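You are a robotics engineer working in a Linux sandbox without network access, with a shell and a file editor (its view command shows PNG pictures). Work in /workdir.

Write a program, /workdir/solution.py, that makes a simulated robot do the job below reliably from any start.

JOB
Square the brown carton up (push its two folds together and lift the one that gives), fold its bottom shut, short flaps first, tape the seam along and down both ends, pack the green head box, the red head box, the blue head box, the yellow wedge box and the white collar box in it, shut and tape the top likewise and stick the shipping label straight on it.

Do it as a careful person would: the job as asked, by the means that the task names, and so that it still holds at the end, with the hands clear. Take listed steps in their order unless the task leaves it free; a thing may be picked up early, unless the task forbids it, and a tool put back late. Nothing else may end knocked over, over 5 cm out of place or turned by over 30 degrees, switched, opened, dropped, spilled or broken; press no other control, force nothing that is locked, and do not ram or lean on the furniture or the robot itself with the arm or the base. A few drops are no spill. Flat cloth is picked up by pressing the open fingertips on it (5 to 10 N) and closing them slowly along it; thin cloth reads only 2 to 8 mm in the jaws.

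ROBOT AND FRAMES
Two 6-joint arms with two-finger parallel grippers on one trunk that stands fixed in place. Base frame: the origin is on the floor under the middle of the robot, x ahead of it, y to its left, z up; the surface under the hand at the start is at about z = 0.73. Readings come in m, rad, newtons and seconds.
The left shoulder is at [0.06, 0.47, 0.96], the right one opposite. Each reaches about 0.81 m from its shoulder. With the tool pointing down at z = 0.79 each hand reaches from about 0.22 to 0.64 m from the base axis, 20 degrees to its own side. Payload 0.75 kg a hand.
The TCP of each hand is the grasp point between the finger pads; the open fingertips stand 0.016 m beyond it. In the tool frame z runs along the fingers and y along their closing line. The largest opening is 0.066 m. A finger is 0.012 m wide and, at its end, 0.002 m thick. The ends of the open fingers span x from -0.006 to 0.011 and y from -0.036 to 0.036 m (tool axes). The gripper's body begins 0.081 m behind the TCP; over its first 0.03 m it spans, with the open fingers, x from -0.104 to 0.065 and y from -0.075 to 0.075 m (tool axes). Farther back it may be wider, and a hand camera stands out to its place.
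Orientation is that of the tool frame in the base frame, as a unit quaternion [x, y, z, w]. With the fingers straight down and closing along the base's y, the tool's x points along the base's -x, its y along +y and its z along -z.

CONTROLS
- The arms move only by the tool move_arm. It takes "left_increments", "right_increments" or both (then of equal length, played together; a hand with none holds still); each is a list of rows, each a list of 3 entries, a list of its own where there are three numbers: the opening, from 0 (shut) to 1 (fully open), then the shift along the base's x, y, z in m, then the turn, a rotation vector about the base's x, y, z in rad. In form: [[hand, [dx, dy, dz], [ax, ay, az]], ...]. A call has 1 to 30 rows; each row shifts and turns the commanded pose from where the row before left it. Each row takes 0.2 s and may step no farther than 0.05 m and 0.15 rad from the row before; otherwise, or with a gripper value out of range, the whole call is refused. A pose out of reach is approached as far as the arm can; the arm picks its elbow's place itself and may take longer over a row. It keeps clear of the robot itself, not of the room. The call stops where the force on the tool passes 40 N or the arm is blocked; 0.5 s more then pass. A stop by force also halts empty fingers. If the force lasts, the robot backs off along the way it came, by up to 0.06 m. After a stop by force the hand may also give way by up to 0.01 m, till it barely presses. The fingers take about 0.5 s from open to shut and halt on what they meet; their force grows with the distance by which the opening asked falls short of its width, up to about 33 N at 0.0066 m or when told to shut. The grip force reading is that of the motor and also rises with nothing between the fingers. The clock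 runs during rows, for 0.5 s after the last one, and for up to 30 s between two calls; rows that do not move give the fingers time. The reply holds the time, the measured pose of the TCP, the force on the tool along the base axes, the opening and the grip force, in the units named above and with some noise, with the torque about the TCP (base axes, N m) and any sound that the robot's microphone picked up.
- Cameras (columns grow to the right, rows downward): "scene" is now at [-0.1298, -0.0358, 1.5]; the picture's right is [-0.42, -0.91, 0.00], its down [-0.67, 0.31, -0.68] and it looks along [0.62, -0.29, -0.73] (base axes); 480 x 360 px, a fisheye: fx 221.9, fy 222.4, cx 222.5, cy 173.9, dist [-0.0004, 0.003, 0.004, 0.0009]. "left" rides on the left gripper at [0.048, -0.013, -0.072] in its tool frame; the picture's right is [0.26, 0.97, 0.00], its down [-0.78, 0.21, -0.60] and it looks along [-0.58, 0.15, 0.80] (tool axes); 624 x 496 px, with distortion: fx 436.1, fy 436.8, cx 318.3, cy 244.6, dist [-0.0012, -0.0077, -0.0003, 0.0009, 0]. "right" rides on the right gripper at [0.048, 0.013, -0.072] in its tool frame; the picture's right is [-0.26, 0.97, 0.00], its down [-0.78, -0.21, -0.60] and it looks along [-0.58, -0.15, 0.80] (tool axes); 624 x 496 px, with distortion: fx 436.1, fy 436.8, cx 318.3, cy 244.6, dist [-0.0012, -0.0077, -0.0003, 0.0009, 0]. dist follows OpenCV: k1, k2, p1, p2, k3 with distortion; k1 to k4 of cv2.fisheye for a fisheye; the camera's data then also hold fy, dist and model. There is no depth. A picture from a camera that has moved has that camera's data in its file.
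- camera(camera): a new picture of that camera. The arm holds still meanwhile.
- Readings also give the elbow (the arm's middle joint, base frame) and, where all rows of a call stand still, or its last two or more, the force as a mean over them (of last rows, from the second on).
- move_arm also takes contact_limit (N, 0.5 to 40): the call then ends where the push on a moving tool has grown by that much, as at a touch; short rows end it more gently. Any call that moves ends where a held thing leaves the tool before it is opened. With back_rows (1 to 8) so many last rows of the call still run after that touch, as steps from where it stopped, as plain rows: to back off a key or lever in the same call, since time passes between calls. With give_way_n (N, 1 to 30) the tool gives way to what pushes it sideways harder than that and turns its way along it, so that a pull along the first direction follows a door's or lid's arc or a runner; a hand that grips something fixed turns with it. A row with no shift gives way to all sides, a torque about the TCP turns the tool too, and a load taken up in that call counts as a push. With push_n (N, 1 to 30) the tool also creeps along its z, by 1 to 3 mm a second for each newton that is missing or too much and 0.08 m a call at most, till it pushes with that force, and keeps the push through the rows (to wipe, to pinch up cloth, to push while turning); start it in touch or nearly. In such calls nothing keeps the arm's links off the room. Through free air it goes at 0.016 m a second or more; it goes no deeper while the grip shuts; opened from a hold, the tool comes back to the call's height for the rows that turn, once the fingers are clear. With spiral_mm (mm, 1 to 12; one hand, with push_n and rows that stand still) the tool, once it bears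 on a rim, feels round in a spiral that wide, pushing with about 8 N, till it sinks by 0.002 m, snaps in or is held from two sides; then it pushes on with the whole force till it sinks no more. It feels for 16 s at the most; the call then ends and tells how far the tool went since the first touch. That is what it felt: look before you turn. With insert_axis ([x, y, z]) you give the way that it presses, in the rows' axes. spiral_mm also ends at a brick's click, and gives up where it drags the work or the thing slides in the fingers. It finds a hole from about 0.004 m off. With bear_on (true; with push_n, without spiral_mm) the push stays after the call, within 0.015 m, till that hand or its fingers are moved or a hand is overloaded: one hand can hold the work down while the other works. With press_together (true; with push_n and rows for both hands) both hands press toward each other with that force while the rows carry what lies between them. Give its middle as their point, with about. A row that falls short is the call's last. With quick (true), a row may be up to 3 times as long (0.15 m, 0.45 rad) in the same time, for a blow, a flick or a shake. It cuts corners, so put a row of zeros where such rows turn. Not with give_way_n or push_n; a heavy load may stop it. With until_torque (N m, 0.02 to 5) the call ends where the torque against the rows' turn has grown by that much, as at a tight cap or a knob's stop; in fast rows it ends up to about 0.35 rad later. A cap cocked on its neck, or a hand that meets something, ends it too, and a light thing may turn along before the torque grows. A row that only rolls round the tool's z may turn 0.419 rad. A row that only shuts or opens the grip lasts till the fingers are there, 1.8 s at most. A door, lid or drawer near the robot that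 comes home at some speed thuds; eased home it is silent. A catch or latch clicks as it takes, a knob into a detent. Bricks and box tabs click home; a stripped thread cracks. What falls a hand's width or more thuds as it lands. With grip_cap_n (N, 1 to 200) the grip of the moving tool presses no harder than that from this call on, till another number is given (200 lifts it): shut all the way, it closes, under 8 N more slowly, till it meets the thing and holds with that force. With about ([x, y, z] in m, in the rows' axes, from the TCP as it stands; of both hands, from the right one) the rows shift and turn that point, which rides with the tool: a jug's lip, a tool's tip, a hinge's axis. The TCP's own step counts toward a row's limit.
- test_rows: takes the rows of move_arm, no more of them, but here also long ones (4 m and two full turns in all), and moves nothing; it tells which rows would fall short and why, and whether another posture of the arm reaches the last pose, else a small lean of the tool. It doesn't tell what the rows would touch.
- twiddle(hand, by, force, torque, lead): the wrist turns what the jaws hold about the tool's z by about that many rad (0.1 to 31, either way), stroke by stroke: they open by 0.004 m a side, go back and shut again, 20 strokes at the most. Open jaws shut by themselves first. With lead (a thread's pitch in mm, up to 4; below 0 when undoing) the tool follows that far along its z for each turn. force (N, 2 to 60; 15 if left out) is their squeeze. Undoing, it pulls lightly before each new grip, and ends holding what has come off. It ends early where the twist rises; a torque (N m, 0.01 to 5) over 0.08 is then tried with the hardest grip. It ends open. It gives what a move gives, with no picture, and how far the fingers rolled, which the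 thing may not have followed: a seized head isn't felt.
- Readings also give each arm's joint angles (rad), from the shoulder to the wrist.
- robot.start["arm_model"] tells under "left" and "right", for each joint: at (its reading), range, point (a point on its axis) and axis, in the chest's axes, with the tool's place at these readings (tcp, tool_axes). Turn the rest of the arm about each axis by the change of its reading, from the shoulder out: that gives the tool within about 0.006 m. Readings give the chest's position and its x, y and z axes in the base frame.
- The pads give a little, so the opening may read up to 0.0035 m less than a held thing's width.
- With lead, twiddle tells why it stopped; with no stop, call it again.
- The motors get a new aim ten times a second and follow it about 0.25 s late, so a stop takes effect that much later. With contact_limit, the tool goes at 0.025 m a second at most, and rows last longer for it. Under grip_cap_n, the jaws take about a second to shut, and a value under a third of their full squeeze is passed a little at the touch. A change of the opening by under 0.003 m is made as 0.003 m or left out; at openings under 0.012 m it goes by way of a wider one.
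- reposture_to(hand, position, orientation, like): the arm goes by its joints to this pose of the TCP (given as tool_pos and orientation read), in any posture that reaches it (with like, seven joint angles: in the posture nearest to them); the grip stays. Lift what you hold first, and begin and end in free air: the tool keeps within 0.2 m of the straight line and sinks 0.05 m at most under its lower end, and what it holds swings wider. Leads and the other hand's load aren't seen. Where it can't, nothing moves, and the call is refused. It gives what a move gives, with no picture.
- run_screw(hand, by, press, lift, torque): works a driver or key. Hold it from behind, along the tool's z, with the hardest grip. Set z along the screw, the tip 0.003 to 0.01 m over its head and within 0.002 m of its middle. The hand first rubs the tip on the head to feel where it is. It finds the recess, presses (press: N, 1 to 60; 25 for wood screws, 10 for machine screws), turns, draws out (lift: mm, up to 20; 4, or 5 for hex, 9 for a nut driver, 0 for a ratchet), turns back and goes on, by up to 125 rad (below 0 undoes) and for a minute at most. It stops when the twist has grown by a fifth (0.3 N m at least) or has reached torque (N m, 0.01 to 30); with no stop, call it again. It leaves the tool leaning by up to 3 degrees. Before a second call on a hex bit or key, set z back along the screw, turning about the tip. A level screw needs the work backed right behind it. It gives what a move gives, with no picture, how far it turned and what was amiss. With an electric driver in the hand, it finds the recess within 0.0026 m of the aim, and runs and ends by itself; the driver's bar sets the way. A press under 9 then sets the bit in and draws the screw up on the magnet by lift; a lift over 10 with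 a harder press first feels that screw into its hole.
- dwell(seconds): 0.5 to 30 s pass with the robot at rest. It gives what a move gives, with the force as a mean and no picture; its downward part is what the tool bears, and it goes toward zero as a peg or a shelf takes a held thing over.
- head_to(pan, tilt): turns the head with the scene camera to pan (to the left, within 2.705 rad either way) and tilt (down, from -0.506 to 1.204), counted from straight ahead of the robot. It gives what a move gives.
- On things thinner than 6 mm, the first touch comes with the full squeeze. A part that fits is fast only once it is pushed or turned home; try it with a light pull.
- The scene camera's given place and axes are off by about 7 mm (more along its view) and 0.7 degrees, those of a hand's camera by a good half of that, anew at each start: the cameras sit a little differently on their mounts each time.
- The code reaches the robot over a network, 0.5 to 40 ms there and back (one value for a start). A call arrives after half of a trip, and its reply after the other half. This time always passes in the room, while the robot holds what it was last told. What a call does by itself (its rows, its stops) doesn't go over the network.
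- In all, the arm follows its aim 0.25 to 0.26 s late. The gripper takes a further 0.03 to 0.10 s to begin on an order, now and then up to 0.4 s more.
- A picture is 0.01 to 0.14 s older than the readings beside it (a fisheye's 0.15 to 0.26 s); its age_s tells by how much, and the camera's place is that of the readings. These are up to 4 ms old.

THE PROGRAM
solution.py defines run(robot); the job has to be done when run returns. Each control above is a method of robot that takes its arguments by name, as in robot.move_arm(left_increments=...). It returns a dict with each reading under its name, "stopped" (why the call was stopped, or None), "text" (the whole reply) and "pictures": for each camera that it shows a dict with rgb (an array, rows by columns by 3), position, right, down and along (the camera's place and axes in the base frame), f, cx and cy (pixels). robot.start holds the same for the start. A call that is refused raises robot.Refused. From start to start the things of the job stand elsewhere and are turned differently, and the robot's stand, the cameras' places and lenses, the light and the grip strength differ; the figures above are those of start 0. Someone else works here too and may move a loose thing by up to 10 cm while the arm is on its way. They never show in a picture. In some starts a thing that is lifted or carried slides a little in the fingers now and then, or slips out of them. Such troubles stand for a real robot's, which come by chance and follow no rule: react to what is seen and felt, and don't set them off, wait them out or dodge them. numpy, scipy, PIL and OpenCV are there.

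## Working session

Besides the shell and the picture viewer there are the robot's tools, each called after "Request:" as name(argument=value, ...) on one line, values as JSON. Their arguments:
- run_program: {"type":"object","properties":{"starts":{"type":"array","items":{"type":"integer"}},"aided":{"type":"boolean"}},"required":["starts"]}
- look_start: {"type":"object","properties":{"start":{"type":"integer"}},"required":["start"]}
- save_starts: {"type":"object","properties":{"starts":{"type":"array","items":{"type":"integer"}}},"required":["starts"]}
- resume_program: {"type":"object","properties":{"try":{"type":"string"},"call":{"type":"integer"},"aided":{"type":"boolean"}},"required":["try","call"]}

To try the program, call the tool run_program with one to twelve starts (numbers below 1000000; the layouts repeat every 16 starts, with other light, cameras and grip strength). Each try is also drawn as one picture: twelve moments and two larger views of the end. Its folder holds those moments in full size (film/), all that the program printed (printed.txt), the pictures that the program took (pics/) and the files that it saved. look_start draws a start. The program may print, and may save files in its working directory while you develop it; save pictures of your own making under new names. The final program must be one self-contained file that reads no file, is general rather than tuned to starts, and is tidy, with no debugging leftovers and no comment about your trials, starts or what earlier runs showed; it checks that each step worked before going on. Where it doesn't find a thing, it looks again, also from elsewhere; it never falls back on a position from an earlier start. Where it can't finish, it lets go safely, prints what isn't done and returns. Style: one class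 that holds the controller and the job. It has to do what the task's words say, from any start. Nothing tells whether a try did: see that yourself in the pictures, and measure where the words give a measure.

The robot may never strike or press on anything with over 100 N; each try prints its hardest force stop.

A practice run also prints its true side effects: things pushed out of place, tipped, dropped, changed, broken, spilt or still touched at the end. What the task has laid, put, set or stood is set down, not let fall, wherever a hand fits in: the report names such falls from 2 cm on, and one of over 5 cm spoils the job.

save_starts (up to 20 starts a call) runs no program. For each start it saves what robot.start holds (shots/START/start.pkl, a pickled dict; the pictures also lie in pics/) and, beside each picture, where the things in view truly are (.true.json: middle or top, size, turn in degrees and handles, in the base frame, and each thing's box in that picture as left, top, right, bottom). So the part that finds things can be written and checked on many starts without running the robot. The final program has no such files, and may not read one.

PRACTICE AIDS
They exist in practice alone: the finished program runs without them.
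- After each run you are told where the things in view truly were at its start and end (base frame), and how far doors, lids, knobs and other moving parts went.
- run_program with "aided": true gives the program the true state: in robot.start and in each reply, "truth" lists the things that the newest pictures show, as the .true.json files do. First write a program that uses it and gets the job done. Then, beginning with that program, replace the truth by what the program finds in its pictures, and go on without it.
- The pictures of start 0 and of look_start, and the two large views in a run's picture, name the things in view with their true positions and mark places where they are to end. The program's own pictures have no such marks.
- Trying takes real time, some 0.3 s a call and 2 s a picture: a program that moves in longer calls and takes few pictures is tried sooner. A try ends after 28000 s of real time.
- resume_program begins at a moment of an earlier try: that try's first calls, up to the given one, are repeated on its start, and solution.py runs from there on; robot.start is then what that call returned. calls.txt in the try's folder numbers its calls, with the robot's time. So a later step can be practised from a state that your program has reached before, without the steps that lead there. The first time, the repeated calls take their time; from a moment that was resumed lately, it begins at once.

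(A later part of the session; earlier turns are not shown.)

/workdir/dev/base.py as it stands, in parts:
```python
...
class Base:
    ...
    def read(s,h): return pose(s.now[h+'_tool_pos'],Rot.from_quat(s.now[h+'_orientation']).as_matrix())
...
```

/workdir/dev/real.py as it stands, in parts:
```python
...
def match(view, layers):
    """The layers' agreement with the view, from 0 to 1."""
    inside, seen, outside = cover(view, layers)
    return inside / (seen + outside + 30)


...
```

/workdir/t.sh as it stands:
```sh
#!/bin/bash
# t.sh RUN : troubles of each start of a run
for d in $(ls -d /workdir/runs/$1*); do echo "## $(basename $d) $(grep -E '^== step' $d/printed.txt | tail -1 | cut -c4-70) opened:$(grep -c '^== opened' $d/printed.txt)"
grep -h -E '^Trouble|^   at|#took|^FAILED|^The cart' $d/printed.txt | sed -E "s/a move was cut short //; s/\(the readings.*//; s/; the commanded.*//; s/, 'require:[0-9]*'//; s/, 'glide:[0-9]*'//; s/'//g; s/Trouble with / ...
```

```bash
cd /workdir && cat tmp/tr.py; for s in "90 205 230" "92 195 212" "93 415 434"; do set -- $s; echo "--- $1"; python3 tmp/tr.py 100_start$1 $2 $3 | cut -c1-230; done
```

```text
import sys; sys.path.insert(0,'/workdir/dev')
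from h import *
run,a,b=sys.argv[1],int(sys.argv[2]),int(sys.argv[3]); names=sys.argv[4:]
class Q:
    def T(s): return {t['name']:t for t in s.truth}
for n,name,kw,r in load(run):
    if a<=n<=b:
        o=''
        if 'truth' in r:
            q=harness.Rec.__new__(harness.Rec); q.__dict__['truth']=r['truth']
            try:
                C,sh,fl=harness.true_carton(q); x=C[:3,0]*np.sign(C[1,0]); o=f"C({f(C[:3,3])} h{np.degrees(np.arctan2(x[1],x[0])):.0f} t{np.degrees(np.arccos(min(1,np.abs(C[2,:3]).max()))):.0f})"
            except Exception as e: o='?'
            for k in names:
                t=q.T().get(NAMES[k]); o+=f" {k}({f(t['centre'])} {t['yaw']:.0f})" if t else f' {k}?'
        if 'left_tool_pos' in r:
            print(n,name[:5],''.join(k[0].upper() for k in HANDS if k+'_increments' in kw or kw.get('hand')==k),*[f"{h[0]}({f(r[h+'_tool_pos'])}) F({f(r[h+'_wrist_force'],1)}) w{r[h+'_width']*1e3:.0f}" for h in HANDS],o,(r.get('stopped') or '')[:40],r.get('heard',''))
        else: print(n,name,kw.get('camera'),o)
--- 90
205 move_ LR l(242 -76 890) F(-6 -3 -1) w0 r(374 -77 946) F(11 3 5) w0 C(319 -84 854 h96 t0)  
206 move_ R l(240 -77 889) F(-8 -3 -1) w0 r(368 -76 944) F(11 2 4) w0 C(317 -84 854 h97 t0)  
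207 move_ R l(240 -77 889) F(-7 -3 -2) w0 r(362 -72 943) F(7 -0 5) w0 C(316 -82 854 h98 t0)  
208 move_ LR l(244 -75 890) F(-2 -3 -1) w0 r(338 -66 919) F(-0 -0 6) w0 C(321 -81 854 h98 t0)  
209 move_ R l(250 -73 890) F(0 -4 -1) w0 r(345 -68 925) F(2 2 2) w0 C(328 -84 854 h100 t0)  
210 move_ R l(253 -72 890) F(1 -2 0) w0 r(350 -71 927) F(3 4 2) w0 C(333 -85 854 h100 t0)  
211 move_ LR l(248 -73 889) F(0 -0 -1) w0 r(350 -75 918) F(-4 -2 18) w0 C(333 -90 854 h100 t0)  
212 move_ L l(225 -79 892) F(-1 5 1) w0 r(350 -75 918) F(-3 -0 18) w0 C(333 -89 854 h100 t0)  
213 move_ L l(224 -79 948) F(0 0 -2) w0 r(350 -75 918) F(-3 -0 17) w0 C(333 -89 854 h100 t0)  
214 camera scene C(333 -89 854 h100 t0)
215 move_ L l(228 -101 1020) F(0 -1 -1) w0 r(350 -75 918) F(-3 -0 16) w0 C(334 -89 854 h100 t0)  
216 move_ L l(228 -100 963) F(-0 -1 3) w0 r(351 -75 918) F(-3 -0 18) w0 C(334 -89 854 h100 t0)  
217 move_ L l(228 -101 959) F(-0 -1 1) w0 r(351 -75 918) F(-3 0 17) w0 C(334 -89 854 h100 t0)  
218 move_ L l(260 -96 959) F(-9 2 1) w0 r(354 -74 918) F(2 6 15) w0 C(337 -89 854 h100 t0)  
219 move_ L l(265 -95 958) F(-7 1 -1) w0 r(355 -74 918) F(2 5 15) w0 C(338 -89 854 h100 t0)  
220 move_ L l(270 -93 959) F(-8 -0 -2) w0 r(355 -74 918) F(2 5 14) w0 C(338 -89 854 h100 t0)  
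221 move_ L l(290 -92 953) F(-11 5 9) w0 r(358 -77 918) F(4 4 14) w0 C(341 -91 854 h99 t0)  
222 move_ L l(292 -92 953) F(-11 6 12) w0 r(360 -77 918) F(4 4 14) w0 C(342 -91 854 h99 t0)  
223 move_ L l(294 -92 952) F(-11 -0 16) w0 r(361 -77 918) F(7 6 13) w0 C(343 -92 853 h98 t0)  
224 move_ L l(297 -94 951) F(-14 8 24) w0 r(364 -80 918) F(6 3 14) w0 C(347 -94 854 h97 t0)  
225 move_ L l(298 -95 951) F(-15 9 28) w0 r(365 -81 918) F(9 3 13) w0 C(348 -95 854 h97 t0)  
226 move_ L l(300 -96 952) F(-2 2 3) w0 r(367 -82 918) F(0 -0 4) w0 C(350 -97 853 h97 t0) stopped in row 1 (left hand): the force  
227 dwell  l(299 -96 952) F(-1 1 1) w0 r(367 -82 918) F(0 0 2) w0 C(350 -97 854 h97 t1)  
228 move_ L l(297 -69 1097) F(-0 0 -2) w16 r(370 -80 926) F(2 1 4) w0 C(312 -84 875 h86 t35)  
229 move_ R l(297 -69 1098) F(1 -0 -2) w16 r(384 -102 1066) F(0 0 -2) w16 C(298 -92 874 h90 t27)  
230 camera scene C(298 -92 874 h90 t27)
--- 92
195 move_ L l(200 -75 895) F(0 5 1) w0 r(340 -44 918) F(-4 -0 16) w0 C(335 -72 854 h101 t0)  
196 move_ L l(200 -76 953) F(0 -0 -1) w0 r(340 -44 918) F(-4 -0 16) w0 C(335 -72 854 h101 t0)  
197 camera scene C(335 -72 854 h101 t0)
198 move_ L l(225 -94 1025) F(1 -2 -2) w0 r(340 -45 918) F(-4 0 16) w0 C(336 -72 854 h101 t0)  
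199 move_ L l(226 -92 965) F(0 -1 2) w0 r(341 -45 918) F(-2 -0 16) w0 C(336 -72 854 h101 t0)  
200 move_ L l(224 -92 959) F(-1 4 0) w0 r(341 -45 918) F(-4 -1 16) w0 C(336 -72 854 h101 t0)  
201 move_ L l(260 -85 962) F(-7 2 1) w0 r(346 -44 917) F(0 3 13) w0 C(341 -71 854 h101 t0)  
202 move_ L l(265 -84 961) F(-8 1 0) w0 r(346 -44 917) F(1 4 12) w0 C(341 -72 854 h101 t0)  
203 move_ L l(288 -81 951) F(-10 5 7) w0 r(348 -45 917) F(3 3 14) w0 C(342 -73 854 h100 t0)  
204 move_ L l(289 -81 951) F(-8 -2 11) w0 r(349 -46 917) F(4 5 14) w0 C(343 -73 854 h100 t0)  
205 move_ L l(289 -81 950) F(-7 -5 10) w0 r(349 -45 917) F(4 4 13) w0 C(343 -73 854 h100 t0)  
206 move_ L l(289 -84 947) F(-11 1 19) w0 r(350 -46 917) F(6 6 12) w0 C(345 -74 854 h99 t0)  
207 move_ L l(290 -84 943) F(-12 2 20) w0 r(354 -47 917) F(6 6 13) w0 C(348 -75 854 h98 t0)  
208 move_ L l(292 -84 943) F(-15 1 24) w0 r(355 -48 917) F(8 8 12) w0 C(348 -75 854 h98 t0)  
209 move_ L l(292 -85 943) F(-1 1 3) w0 r(357 -48 917) F(1 1 2) w0 C(350 -77 854 h97 t0) stopped in row 3 (left hand): the force  
210 dwell  l(292 -86 943) F(-2 0 1) w0 r(357 -48 918) F(0 -0 3) w0 C(350 -77 854 h97 t0)  
211 move_ L l(285 -65 991) F(1 2 5) w16 r(355 -42 929) F(0 -1 1) w0 C(344 -69 854 h92 t0) stopped in row 9 (left hand): the arm wa 
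212 move_ L l(280 -60 1073) F(1 -0 -2) w16 r(355 -42 930) F(1 -0 -0) w0 C(344 -68 854 h92 t0)  
--- 93
415 move_ R l(278 9 840) F(0 2 6) w0 r(291 -175 822) F(2 1 4) w0 C(282 -83 780 h94 t0)  
416 move_ R l(278 9 840) F(0 4 6) w0 r(291 -178 817) F(3 5 5) w0 C(281 -83 780 h94 t0)  
417 move_ R l(278 9 840) F(1 3 6) w0 r(290 -186 812) F(2 5 4) w0 C(281 -83 780 h94 t0)  
418 move_ R l(278 9 839) F(1 4 6) w0 r(290 -186 812) F(-2 2 0) w0 C(282 -83 780 h94 t0)  
419 dwell  l(278 9 839) F(1 2 6) w0 r(290 -186 812) F(-3 2 0) w0 C(282 -84 780 h94 t0)  
420 move_ R l(278 9 838) F(1 2 6) w0 r(282 -166 842) F(2 2 -0) w0 C(281 -83 780 h94 t0)  
421 move_ R l(278 9 838) F(1 3 6) w0 r(286 -165 905) F(-0 0 -2) w0 C(281 -84 780 h94 t0)  
422 camera scene C(281 -83 780 h94 t0)
423 move_ R l(278 9 838) F(2 2 6) w0 r(422 -45 927) F(-4 -4 -0) w0 C(281 -84 780 h94 t0)  
424 move_ R l(278 9 838) F(2 1 6) w0 r(424 -45 867) F(0 0 1) w0 C(281 -84 780 h94 t0)  
425 move_ R l(278 9 838) F(2 3 5) w0 r(423 -45 864) F(-2 -2 1) w0 C(281 -84 780 h94 t0)  
426 move_ R l(278 9 838) F(1 1 6) w0 r(340 -52 879) F(6 3 0) w0 C(282 -84 780 h94 t0)  
427 move_ R l(273 6 838) F(0 1 4) w0 r(319 -86 874) F(6 6 6) w0 C(271 -87 780 h90 t0)  
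428 move_ R l(273 6 838) F(-0 1 4) w0 r(320 -88 871) F(5 4 11) w0 C(271 -87 780 h90 t0)  
429 move_ R l(272 6 838) F(-1 1 4) w0 r(326 -92 865) F(6 -0 18) w0 C(271 -87 780 h90 t0)  
430 move_ R l(269 5 838) F(-2 1 3) w0 r(324 -92 862) F(8 0 24) w0 C(271 -87 780 h90 t0)  
431 move_ R l(269 5 837) F(-2 1 2) w0 r(324 -93 862) F(12 -2 28) w0 C(271 -87 780 h90 t0)  
432 move_ R l(268 5 836) F(-1 2 4) w0 r(331 -90 863) F(5 2 2) w0 C(271 -87 780 h90 t0) stopped in row 3 (right hand): the force 
433 dwell  l(268 5 836) F(-2 1 4) w0 r(331 -90 864) F(4 2 1) w0 C(270 -87 780 h90 t0)  
434 move_ L l(266 10 978) F(0 -1 -2) w16 r(331 -91 864) F(4 2 2) w0 C(270 -87 780 h90 t0)  
```

```bash
cd /workdir && awk '$1>=400 && $1<=520' runs/100_start93/printed.txt | cut -c1-260 | head -70; grep -n "BRACING\|SPRUNG_BACK" src/00_head.py src/30_vis.py
```

```text
400 open L(329 -70 778) e(-1 -2 1) F(-0 2 5) w53 R(215 -695 1036) e(-3 2 3) F(0 0 1) w0 | true(282 -84 780 h94 c88 t0) t[-34 -0 ? 0] err(7 3 0 h3) est c90 [-34 0 -34 0]
405 see 0.89 true(358 2 780 h0 c90 t0) t[? ? ? ?] err(-69 -82 0 h96) est c90 [-34 0 -34 0]
412 {'left': 45, 'right': 45} L(277 14 846) e(3 2 -1) F(-3 10 4) w0 R(298 -178 845) e(4 -4 -3) F(4 -11 -1) w0 | true(282 -83 780 h94 c88 t0) t[-34 41 -41 42] err(8 3 0 h2) est c90 [-34 0 -34 0]
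413 {'left': 100, 'right': 100} L(279 2 821) e(4 2 -1) F(1 3 6) w0 R(291 -159 823) e(-1 3 1) F(2 -4 6) w0 | true(281 -83 780 h94 c88 t0) t[-34 97 -41 100] err(8 3 0 h3) est c90 [-34 0 -34 0]
414 {'right': 115} L(279 2 820) e(4 2 -1) F(-0 2 7) w0 R(291 -160 815) e(-2 3 1) F(3 -0 5) w0 | true(281 -83 780 h94 c88 t0) t[-34 113 ? 101] err(8 3 0 h3) est c90 [-34 0 -34 0]
415 {'right': 128} L(278 2 820) e(4 2 -2) F(0 2 6) w0 R(290 -164 808) e(-3 2 -0) F(2 1 4) w0 | true(282 -83 780 h94 c88 t0) t[? 127 ? 102] err(8 3 0 h2) est c90 [-34 0 -34 0]
416 {'right': 140} L(279 2 820) e(4 2 -2) F(0 4 6) w0 R(290 -167 803) e(-3 3 0) F(3 5 5) w0 | true(281 -83 780 h94 c88 t0) t[? 137 ? 102] err(8 3 0 h3) est c90 [-34 0 -34 0]
417 {'right': 150} L(279 3 820) e(4 2 -2) F(1 3 6) w0 R(289 -174 798) e(-5 -0 -2) F(2 5 4) w0 | true(281 -83 780 h94 c88 t0) t[-34 154 ? 102] err(8 3 0 h3) est c90 [-34 0 -34 0]
420 {'right': 80} L(279 2 819) e(4 2 -3) F(1 2 6) w0 R(284 -154 832) e(-8 10 -1) F(2 2 -0) w0 | true(281 -83 780 h94 c88 t0) t[-34 95 -40 104] err(8 3 0 h3) est c90 [-34 0 -34 0]
422 see 0.94 true(281 -83 780 h94 c88 t0) t[-34 94 -40 104] err(4 4 -0 h1) est c90 [-34 92 -34 92]
426 {'right': 20} L(278 2 819) e(4 2 -3) F(1 1 6) w0 R(349 -39 870) e(-4 0 -2) F(6 3 0) w0 | true(282 -84 780 h94 c88 t0) t[29 94 -40 105] err(4 4 -0 h1) est c90 [-34 92 -34 92]
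428 {'right': 52} L(273 -1 819) e(-1 -1 -3) F(-0 1 4) w0 R(329 -76 861) e(1 1 2) F(5 4 11) w0 | true(271 -87 780 h90 c88 t0) t[45 94 -40 104] err(15 8 -0 h4) est c90 [-34 92 -34 92]
431 {'right': 75} L(269 -1 818) e(-6 -2 -4) F(-2 1 2) w0 R(332 -79 852) e(13 -2 9) F(12 -2 28) w0 | true(271 -87 780 h90 c88 t0) t[52 94 -40 107] err(15 8 0 h4) est c90 [-34 92 -34 92]
436 see 0.92 true(263 -89 780 h88 c88 t0) t[21 94 -40 88] err(-62 4 -0 h3) est c90 [-34 92 -34 92]
441 see 0.84 true(340 -12 780 h0 c90 t0) t[? ? ? ?] err(-140 -71 0 h89) est c90 [-34 92 -34 92]
444 see 0.84 true(263 -89 780 h88 c88 t0) t[21 94 -40 88] err(11 6 -0 h2) est c90 [27 92 -53 92]
444 see 0.91 true(263 -89 780 h88 c88 t0) t[21 94 -40 88] err(11 6 -0 h2) est c90 [27 92 -53 92]
444 see 0.91 true(263 -89 780 h88 c88 t0) t[21 94 -40 88] err(11 6 -0 h2) est c90 [27 92 -53 92]
446 see 0.92 true(340 -12 780 h0 c90 t0) t[? ? ? ?] err(-67 -72 0 h89) est c90 [27 92 -53 92]
451 {'left': 45, 'right': 45} L(267 8 847) e(-1 -1 -1) F(-2 4 1) w0 R(265 -177 846) e(-1 1 -1) F(-2 -2 -0) w0 | true(263 -89 780 h88 c88 t0) t[21 94 -40 88] err(10 5 -0 h2) est c90 [27 92 -53 92]
453 {'left': 100, 'right': 100} L(269 0 818) e(1 3 -4) F(-2 4 5) w0 R(264 -169 818) e(-1 -2 -3) F(-1 -1 -2) w0 | true(263 -89 780 h88 c88 t0) t[21 108 -40 108] err(10 5 -0 h2) est c90 [27 92 -53 92]
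454 {'right': 115} L(269 -0 818) e(1 2 -4) F(-2 4 6) w0 R(265 -171 812) e(-1 -3 -2) F(-2 -1 2) w0 | true(263 -89 780 h88 c88 t0) t[21 121 -40 107] err(10 5 -0 h2) est c90 [27 92 -53 92]
455 {'right': 128} L(269 -0 818) e(1 2 -3) F(-1 4 6) w0 R(266 -175 806) e(0 -4 -2) F(-2 -0 3) w0 | true(263 -89 780 h88 c88 t0) t[21 136 -40 107] err(10 4 0 h2) est c90 [27 92 -53 92]
456 {'right': 140} L(269 -0 818) e(1 2 -3) F(-2 4 5) w0 R(268 -179 803) e(2 -5 -0) F(-1 4 5) w0 | true(263 -89 780 h88 c88 t0) t[21 147 -40 107] err(10 5 0 h2) est c90 [27 92 -53 92]
457 {'right': 150} L(269 -0 818) e(1 2 -4) F(-2 3 5) w0 R(267 -183 799) e(1 -5 -0) F(2 5 5) w0 | true(263 -89 780 h88 c88 t0) t[21 159 -40 107] err(10 5 0 h2) est c90 [27 92 -53 92]
460 {'right': 80} L(269 -2 818) e(1 1 -3) F(-0 2 5) w0 R(264 -160 833) e(-2 7 1) F(2 3 -1) w0 | true(263 -89 780 h88 c88 t0) t[21 95 -40 106] err(10 5 0 h2) est c90 [27 92 -53 92]
462 see 0.94 true(263 -89 780 h88 c88 t0) t[21 95 -40 106] err(9 5 -0 h3) est c90 [27 92 -53 92]
467 {'right': 20} L(269 -2 818) e(1 1 -3) F(-1 2 6) w0 R(338 -47 872) e(-2 1 0) F(2 2 -1) w0 | true(263 -89 780 h88 c88 t0) t[24 95 -40 106] err(9 5 0 h3) est c90 [27 92 -53 92]
470 {'right': 52} L(269 -2 818) e(1 1 -4) F(-2 1 3) w0 R(322 -85 863) e(7 -2 4) F(5 -3 14) w0 | true(263 -89 780 h88 c88 t0) t[42 95 -40 106] err(9 5 -0 h3) est c90 [27 92 -53 92]
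473 {'right': 75} L(257 -6 817) e(-11 -4 -5) F(-2 1 3) w0 R(309 -86 835) e(5 -2 -8) F(12 0 17) w0 | true(262 -89 780 h87 c88 t0) t[91 95 -38 106] err(10 6 -0 h4) est c90 [27 92 -53 92]
478 see 0.90 true(262 -89 780 h87 c88 t0) t[51 95 -38 89] err(-11 5 -0 h2) est c90 [27 92 -53 92]
483 see 0.89 true(339 -13 780 h0 c90 t0) t[? ? ? ?] err(-87 -71 0 h89) est c90 [27 92 -53 92]
486 see 0.85 true(262 -89 780 h87 c88 t0) t[51 95 -38 89] err(5 10 0 h-1) est c90 [51 92 -33 92]
486 see 0.85 true(262 -89 780 h87 c88 t0) t[51 95 -38 89] err(5 10 0 h-1) est c90 [51 92 -33 92]
486 see 0.85 true(262 -89 780 h87 c88 t0) t[51 95 -38 89] err(5 10 0 h-1) est c90 [53 92 -33 92]
488 see 0.89 true(339 -13 780 h0 c90 t0) t[? ? ? ?] err(-72 -71 0 h88) est c90 [53 92 -33 92]
489 see 0.89 true(339 -13 780 h0 c90 t0) t[? ? ? ?] err(-73 -72 0 h88) est c90 [53 92 -33 92]
494 {'right': 20} L(297 550 1036) e(1 0 3) F(-0 -0 -1) w66 R(335 -52 869) e(-3 0 -3) F(-0 0 -2) w0 | true(262 -89 780 h87 c88 t0) t[51 95 -38 89] err(5 5 0 h1) est c90 [53 92 -33 92]
495 {'right': 52} L(297 550 1036) e(1 0 3) F(-0 0 -1) w66 R(311 -90 857) e(1 -4 -2) F(3 3 -0) w0 | true(262 -89 780 h87 c88 t0) t[58 95 -38 89] err(5 5 0 h1) est c90 [53 92 -33 92]
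498 {'right': 75} L(298 550 1036) e(1 0 3) F(-0 1 -1) w66 R(303 -89 842) e(3 -3 -1) F(-1 -5 3) w0 | true(262 -89 780 h87 c88 t0) t[80 95 -38 90] err(5 5 0 h1) est c90 [53 92 -33 92]
499 {'right': 90} L(298 550 1036) e(1 0 3) F(0 0 -0) w66 R(301 -88 836) e(4 -2 4) F(-3 -7 18) w0 | true(262 -89 780 h87 c88 t0) t[90 95 -38 90] err(4 5 0 h1) est c90 [53 92 -33 92]
501 see 0.91 true(262 -89 780 h87 c88 t0) t[90 95 -38 90] err(7 5 0 h2) est c90 [90 92 -33 92]
507 {'left': 20} L(203 -117 872) e(5 2 0) F(-3 3 2) w0 R(301 -88 836) e(5 -2 4) F(-3 -6 18) w0 | true(262 -89 780 h87 c88 t0) t[90 95 27 90] err(7 5 0 h2) est c90 [90 92 -33 92]
510 {'left': 52} L(217 -87 860) e(-8 -3 1) F(-6 1 2) w0 R(301 -87 836) e(5 -2 4) F(-4 -7 18) w0 | true(262 -89 780 h87 c88 t0) t[90 95 46 90] err(6 4 0 h2) est c90 [90 92 -33 92]
513 {'left': 75} L(245 -80 843) e(9 4 -0) F(3 -2 2) w0 R(301 -87 836) e(5 -2 4) F(-2 -8 19) w0 | true(262 -89 780 h87 c88 t0) t[90 95 80 90] err(6 4 0 h2) est c90 [90 92 -33 92]
514 {'left': 90} L(242 -82 834) e(3 3 2) F(0 8 19) w0 R(301 -88 836) e(5 -2 4) F(-3 -7 19) w0 | true(262 -89 780 h87 c88 t0) t[90 95 90 90] err(6 4 0 h2) est c90 [90 92 -33 92]
516 {'left': 45, 'right': 45} L(224 -87 859) e(3 3 -4) F(0 1 -2) w0 R(310 -75 861) e(-6 4 -2) F(3 2 -1) w0 | true(262 -89 780 h87 c87 t0) t[55 95 55 89] err(6 4 0 h2) est c90 [53 92 53 92]
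518 see 0.88 true(262 -89 780 h87 c87 t0) t[53 95 53 89] err(5 1 0 h0) est c90 [53 92 53 92]
src/00_head.py:45:SPRUNG_BACK = 53  # where a long flap stays once it has been creased
src/30_vis.py:266:BRACING = (-3, 20, 45, 90), (0, 5.5, 6, 0)  # a flap's angle, and the force that then keeps the empty carton in place
```

```bash
cd /workdir && N=5 W=150 ./t.sh 099 | grep -E "^##|folding"; cat > tmp/seam.py <<'E'
import sys,re,glob,numpy as np
for d in sorted(glob.glob(f'/workdir/runs/{sys.argv[1]}*')):
    L=open(d+'/printed.txt').read().split('\n'); out=[]
    for l in L:
        m=re.match(r"(\d+) (\{[^}]*\}) L\(([-\d ]+)\) e\(([-\d ]+)\) F\(([-\d ]+)\) w\d+ R\(([-\d ]+)\) e\(([-\d ]+)\) F\(([-\d ]+)\) w\d+ \| true\(([-\d ]+) h(-?\d+).*?\) ([bt])\[([^\]]*)\] err\(([-\d ]+) h(-?\d+)",l)
        if m and m[11]==sys.argv[2] and m[2] in ("{'right': 20}","{'right': 52}","{'right': 75}","{'right': 90}","{'left': 20}","{'left': 75}","{'left': 90}"):
            v=lambda k:np.array(m[k].split(),float); h=np.radians(float(m[10])); y=np.array([-np.sin(h),np.cos(h)])
            fl=m[12].split()
            out.append(f"{m[2][2]}{m[2][-3:-1]}:C{v(9)[0]:.0f},R{-(v(6)-v(9))[:2]@y:.0f},e{v(13)[0]:.0f},{fl[0] if m[2][2]=='r' else fl[2]}")
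    print(d[-2:],' '.join(out[:7]))
E
python3 tmp/seam.py 100 b; python3 tmp/seam.py 099 b
```

```text
## 099_start64 step 15 putting the tape gun back @557 t=999.5 real=1558 opened:2
## 099_start65 step 15 putting the tape gun back @737 t=1282.0 real=1800 opened:2
! folding the bottom shut: (stopped in row 1 (right hand): force at 41 N at 169 [shut_bottom:1983,shut_flaps:1592,fold_short_flaps:1570,fold:1561,bend
## 099_start66 step 3 standing it on its top @157 t=266.1 real=461 opened:2
! folding the bottom shut: (stopped in row 3 (right hand): force at 42 N at 211 [shut_bottom:1983,shut_flaps:1595,fold_long_flap:1587,bend:1527]
! folding the bottom shut: the left hand cannot reach [0.22 0.01 0.86] at 226 [shut_bottom:1982,carry:1425,go:822]
! folding the bottom shut: the left hand cannot reach [ 0.22 -0. 0.86] at 234 [shut_bottom:1982,carry:1425,go:822]
! folding the bottom shut: the left hand cannot reach [ 0.22 -0. 0.86] at 242 [shut_bottom:1982,carry:1425,go:822]
! folding the bottom shut: the left hand cannot reach [ 0.22 -0. 0.86] at 250 [shut_bottom:1982,carry:1425,go:822]
## 099_start67 step 15 putting the tape gun back @576 t=1030.8 real=1555 opened:2
## 099_start68 step 8 packing the red box @461 t=791.0 real=1298 opened:3
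## 099_start70 step 3 standing it on its top @185 t=329.9 real=549 opened:2
! folding the bottom shut: (stopped in row 3 (right hand): force at 41 N at 236 [shut_bottom:1983,shut_flaps:1595,fold_long_flap:1587,bend:1527]
! folding the bottom shut: the left hand cannot reach [ 0.23 -0.02 0.86] at 249 [shut_bottom:1982,carry:1425,go:822]
! folding the bottom shut: the left hand cannot reach [ 0.23 -0.02 0.86] at 258 [shut_bottom:1982,carry:1425,go:822]
! folding the bottom shut: the left hand cannot reach [ 0.23 -0.02 0.86] at 266 [shut_bottom:1982,carry:1425,go:822]
! folding the bottom shut: the left hand cannot reach [ 0.23 -0.02 0.86] at 274 [shut_bottom:1982,carry:1425,go:822]
## 099_start71 step 15 putting the tape gun back @567 t=1035.3 real=1604 opened:2
## 099_start73 step 15 putting the tape gun back @656 t=1200.2 real=1831 opened:2
## 099_start75 step 15 putting the tape gun back @595 t=1062.7 real=1632 opened:3
## 099_start76 step 3 standing it on its top @143 t=262.3 real=455 opened:2
! folding the bottom shut: (stopped in row 1 (left hand): force at 40 N at 205 [shut_bottom:1983,shut_flaps:1600,fold_long_flap:1586,bend:1530,settle:
! folding the bottom shut: the carton is not to be seen at 217 [take_stock:2059,inspect_carton:1024]
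! folding the bottom shut: the carton is not to be seen at 225 [take_stock:2059,inspect_carton:1024]
! folding the bottom shut: the carton is not to be seen at 233 [take_stock:2059,inspect_carton:1024]
! folding the bottom shut: the carton is not to be seen at 241 [take_stock:2059,inspect_carton:1024]
## 099_start77 step 3 standing it on its top @128 t=236.1 real=417 opened:2
! folding the bottom shut: (stopped in row 3 (right hand): force at 43 N at 176 [shut_bottom:1983,shut_flaps:1595,fold_long_flap:1587,bend:1527]
! folding the bottom shut: the left hand was stopped on its way (left hand SHORT) at 194 [shut_bottom:1982,carry:1425,go:841,send:861]
! folding the bottom shut: the right hand cannot reach [ 0.56 -0.11 0.86] at 208 [shut_bottom:1982,carry:1425,go:822]
! folding the bottom shut: the left hand was stopped on its way (left hand SHORT) at 221 [shut_bottom:1982,carry:1425,go:841,send:861]
! folding the bottom shut: the right hand cannot reach [ 0.56 -0.11 0.86] at 235 [shut_bottom:1982,carry:1425,go:822]
## 099_start78 step 3 standing it on its top @183 t=330.0 real=527 opened:2
! folding the bottom shut: (stopped in row 3 (right hand): force at 43 N at 233 [shut_bottom:1983,shut_flaps:1595,fold_long_flap:1587,bend:1527]
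! folding the bottom shut: the left hand cannot reach [ 0.23 -0. 0.86] at 246 [shut_bottom:1982,carry:1425,go:822]
! folding the bottom shut: the left hand cannot reach [ 0.23 -0. 0.86] at 254 [shut_bottom:1982,carry:1425,go:822]
! folding the bottom shut: the left hand cannot reach [ 0.23 -0. 0.86] at 262 [shut_bottom:1982,carry:1425,go:822]
! folding the bottom shut: the left hand cannot reach [ 0.23 -0. 0.86] at 270 [shut_bottom:1982,carry:1425,go:822]
80 r20:C319,R66,e-4,20 r52:C315,R32,e-0,63 r75:C327,R19,e-12,81 r90:C328,R17,e-13,90 l20:C334,R17,e-5,23 l75:C334,R17,e-5,82 l90:C333,R17,e-4,90
81 r20:C309,R70,e0,19 r52:C307,R37,e2,58 r75:C316,R22,e-6,80 r90:C317,R21,e-8,90 l20:C322,R20,e-3,21 l75:C321,R21,e-2,80 l90:C321,R21,e-2,90
82 r20:C309,R72,e2,19 r52:C305,R35,e6,66 r75:C315,R24,e-4,82 r90:C316,R23,e-5,90 l20:C322,R23,e-3,19 l75:C323,R22,e-4,83 l90:C322,R22,e-4,90
84 r20:C315,R64,e-6,22 r52:C310,R41,e-1,55 r75:C327,R13,e-18,82 r90:C328,R12,e-19,90 l20:C333,R12,e-11,16 l75:C334,R12,e-12,71 l90:C333,R11,e-10,90
85 r20:C319,R67,e-2,22 r52:C314,R39,e4,63 r75:C329,R18,e-11,84 r90:C331,R17,e-13,90 l20:C336,R17,e-7,20 l75:C337,R17,e-7,81 l90:C336,R17,e-7,90
86 r20:C319,R67,e-3,20 r52:C309,R46,e6,56 r75:C325,R19,e-9,83 r90:C326,R18,e-10,90 l20:C331,R19,e-10,17 l75:C334,R18,e-12,70 l90:C331,R18,e-10,90
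88 r20:C316,R71,e0,20 r52:C310,R51,e6,52 r75:C313,R32,e3,81 r90:C313,R31,e4,90 l20:C315,R31,e-4,23 l75:C316,R31,e-5,82 l90:C314,R32,e-4,90
90 r20:C324,R67,e-2,22 r52:C316,R48,e6,52 r75:C333,R19,e-11,82 r90:C333,R18,e-11,90 l20:C338,R18,e-4,22 r20:C298,R93,e26,53 r52:C291,R75,e33,54
92 r20:C312,R69,e-2,20 r52:C312,R26,e-2,65 r75:C334,R10,e-24,84 r90:C335,R9,e-26,90 l20:C341,R10,e-4,18 l75:C348,R10,e-11,38 r20:C333,R73,e3,53
93 r20:C310,R77,e5,19 r52:C303,R52,e13,56 r75:C322,R23,e-6,84 r90:C323,R22,e-8,90 l20:C330,R22,e-1,18 l75:C329,R22,e-1,83 l90:C329,R22,e-1,90
94 r20:C317,R72,e3,21 r52:C312,R42,e8,64 r75:C325,R27,e-5,83 r90:C327,R25,e-6,90 l20:C331,R26,e-2,18 l75:C331,R25,e-2,82 l90:C331,R25,e-1,90
95 r20:C317,R68,e-2,21 r52:C315,R29,e0,64 r75:C337,R9,e-22,84 r90:C340,R7,e-24,90 l20:C345,R7,e-8,19 l75:C352,R9,e-16,91 r20:C344,R66,e-3,53
64 r20:C324,R65,e-5,21 r52:C314,R49,e6,49 r75:C321,R28,e-1,80 r90:C321,R26,e-2,90 l20:C326,R26,e-8,20 l75:C324,R26,e-6,80 l90:C323,R26,e-5,90
65 r20:C320,R70,e3,19 r52:C317,R51,e5,46 r75:C317,R34,e5,80 r90:C317,R32,e5,90 l20:C319,R32,e-1,18 l75:C320,R32,e-2,73 l90:C318,R33,e-0,90
66 r20:C321,R76,e4,17 r52:C302,R73,e23,19 r75:C289,R71,e36,18
67 r20:C319,R69,e-1,21 r52:C310,R53,e8,48 r75:C317,R30,e1,81 r90:C318,R28,e1,90 l20:C320,R29,e-6,20 l75:C321,R28,e-7,85 l90:C320,R29,e-7,90
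68 r20:C324,R69,e-4,18 r52:C317,R49,e4,49 r75:C318,R30,e3,81 r90:C318,R28,e2,90 l20:C321,R28,e-10,19 l75:C321,R28,e-10,80 l90:C321,R28,e-10,90
70 r20:C323,R70,e-2,18 r52:C304,R68,e17,21 r75:C286,R70,e35,20
71 r20:C323,R68,e-1,19 r52:C317,R40,e5,58 r75:C337,R16,e-15,82 r90:C337,R14,e-15,90 l20:C342,R14,e-7,20 l75:C345,R15,e-10,70 l90:C343,R16,e-8,90
73 r20:C323,R63,e-8,20 r52:C316,R44,e-1,52 r75:C319,R23,e-4,84 r90:C320,R22,e-5,90 l20:C324,R21,e-10,21 l75:C324,R22,e-10,83 l90:C324,R22,e-10,90
75 r20:C320,R64,e-4,20 r52:C310,R49,e6,47 r75:C313,R30,e3,80 r90:C312,R29,e3,90 l20:C314,R28,e-7,18 l75:C315,R29,e-8,83 l90:C314,R28,e-7,90
76 r20:C315,R71,e-0,20 r52:C298,R67,e17,24 r75:C275,R74,e39,23 r90:C273,R73,e42,21 l20:C287,R76,e-8,10
77 r20:C307,R78,e5,17 r52:C288,R75,e25,18 r75:C273,R76,e40,18
78 r20:C307,R83,e8,15 r52:C283,R80,e32,16 r75:C273,R77,e43,16
```

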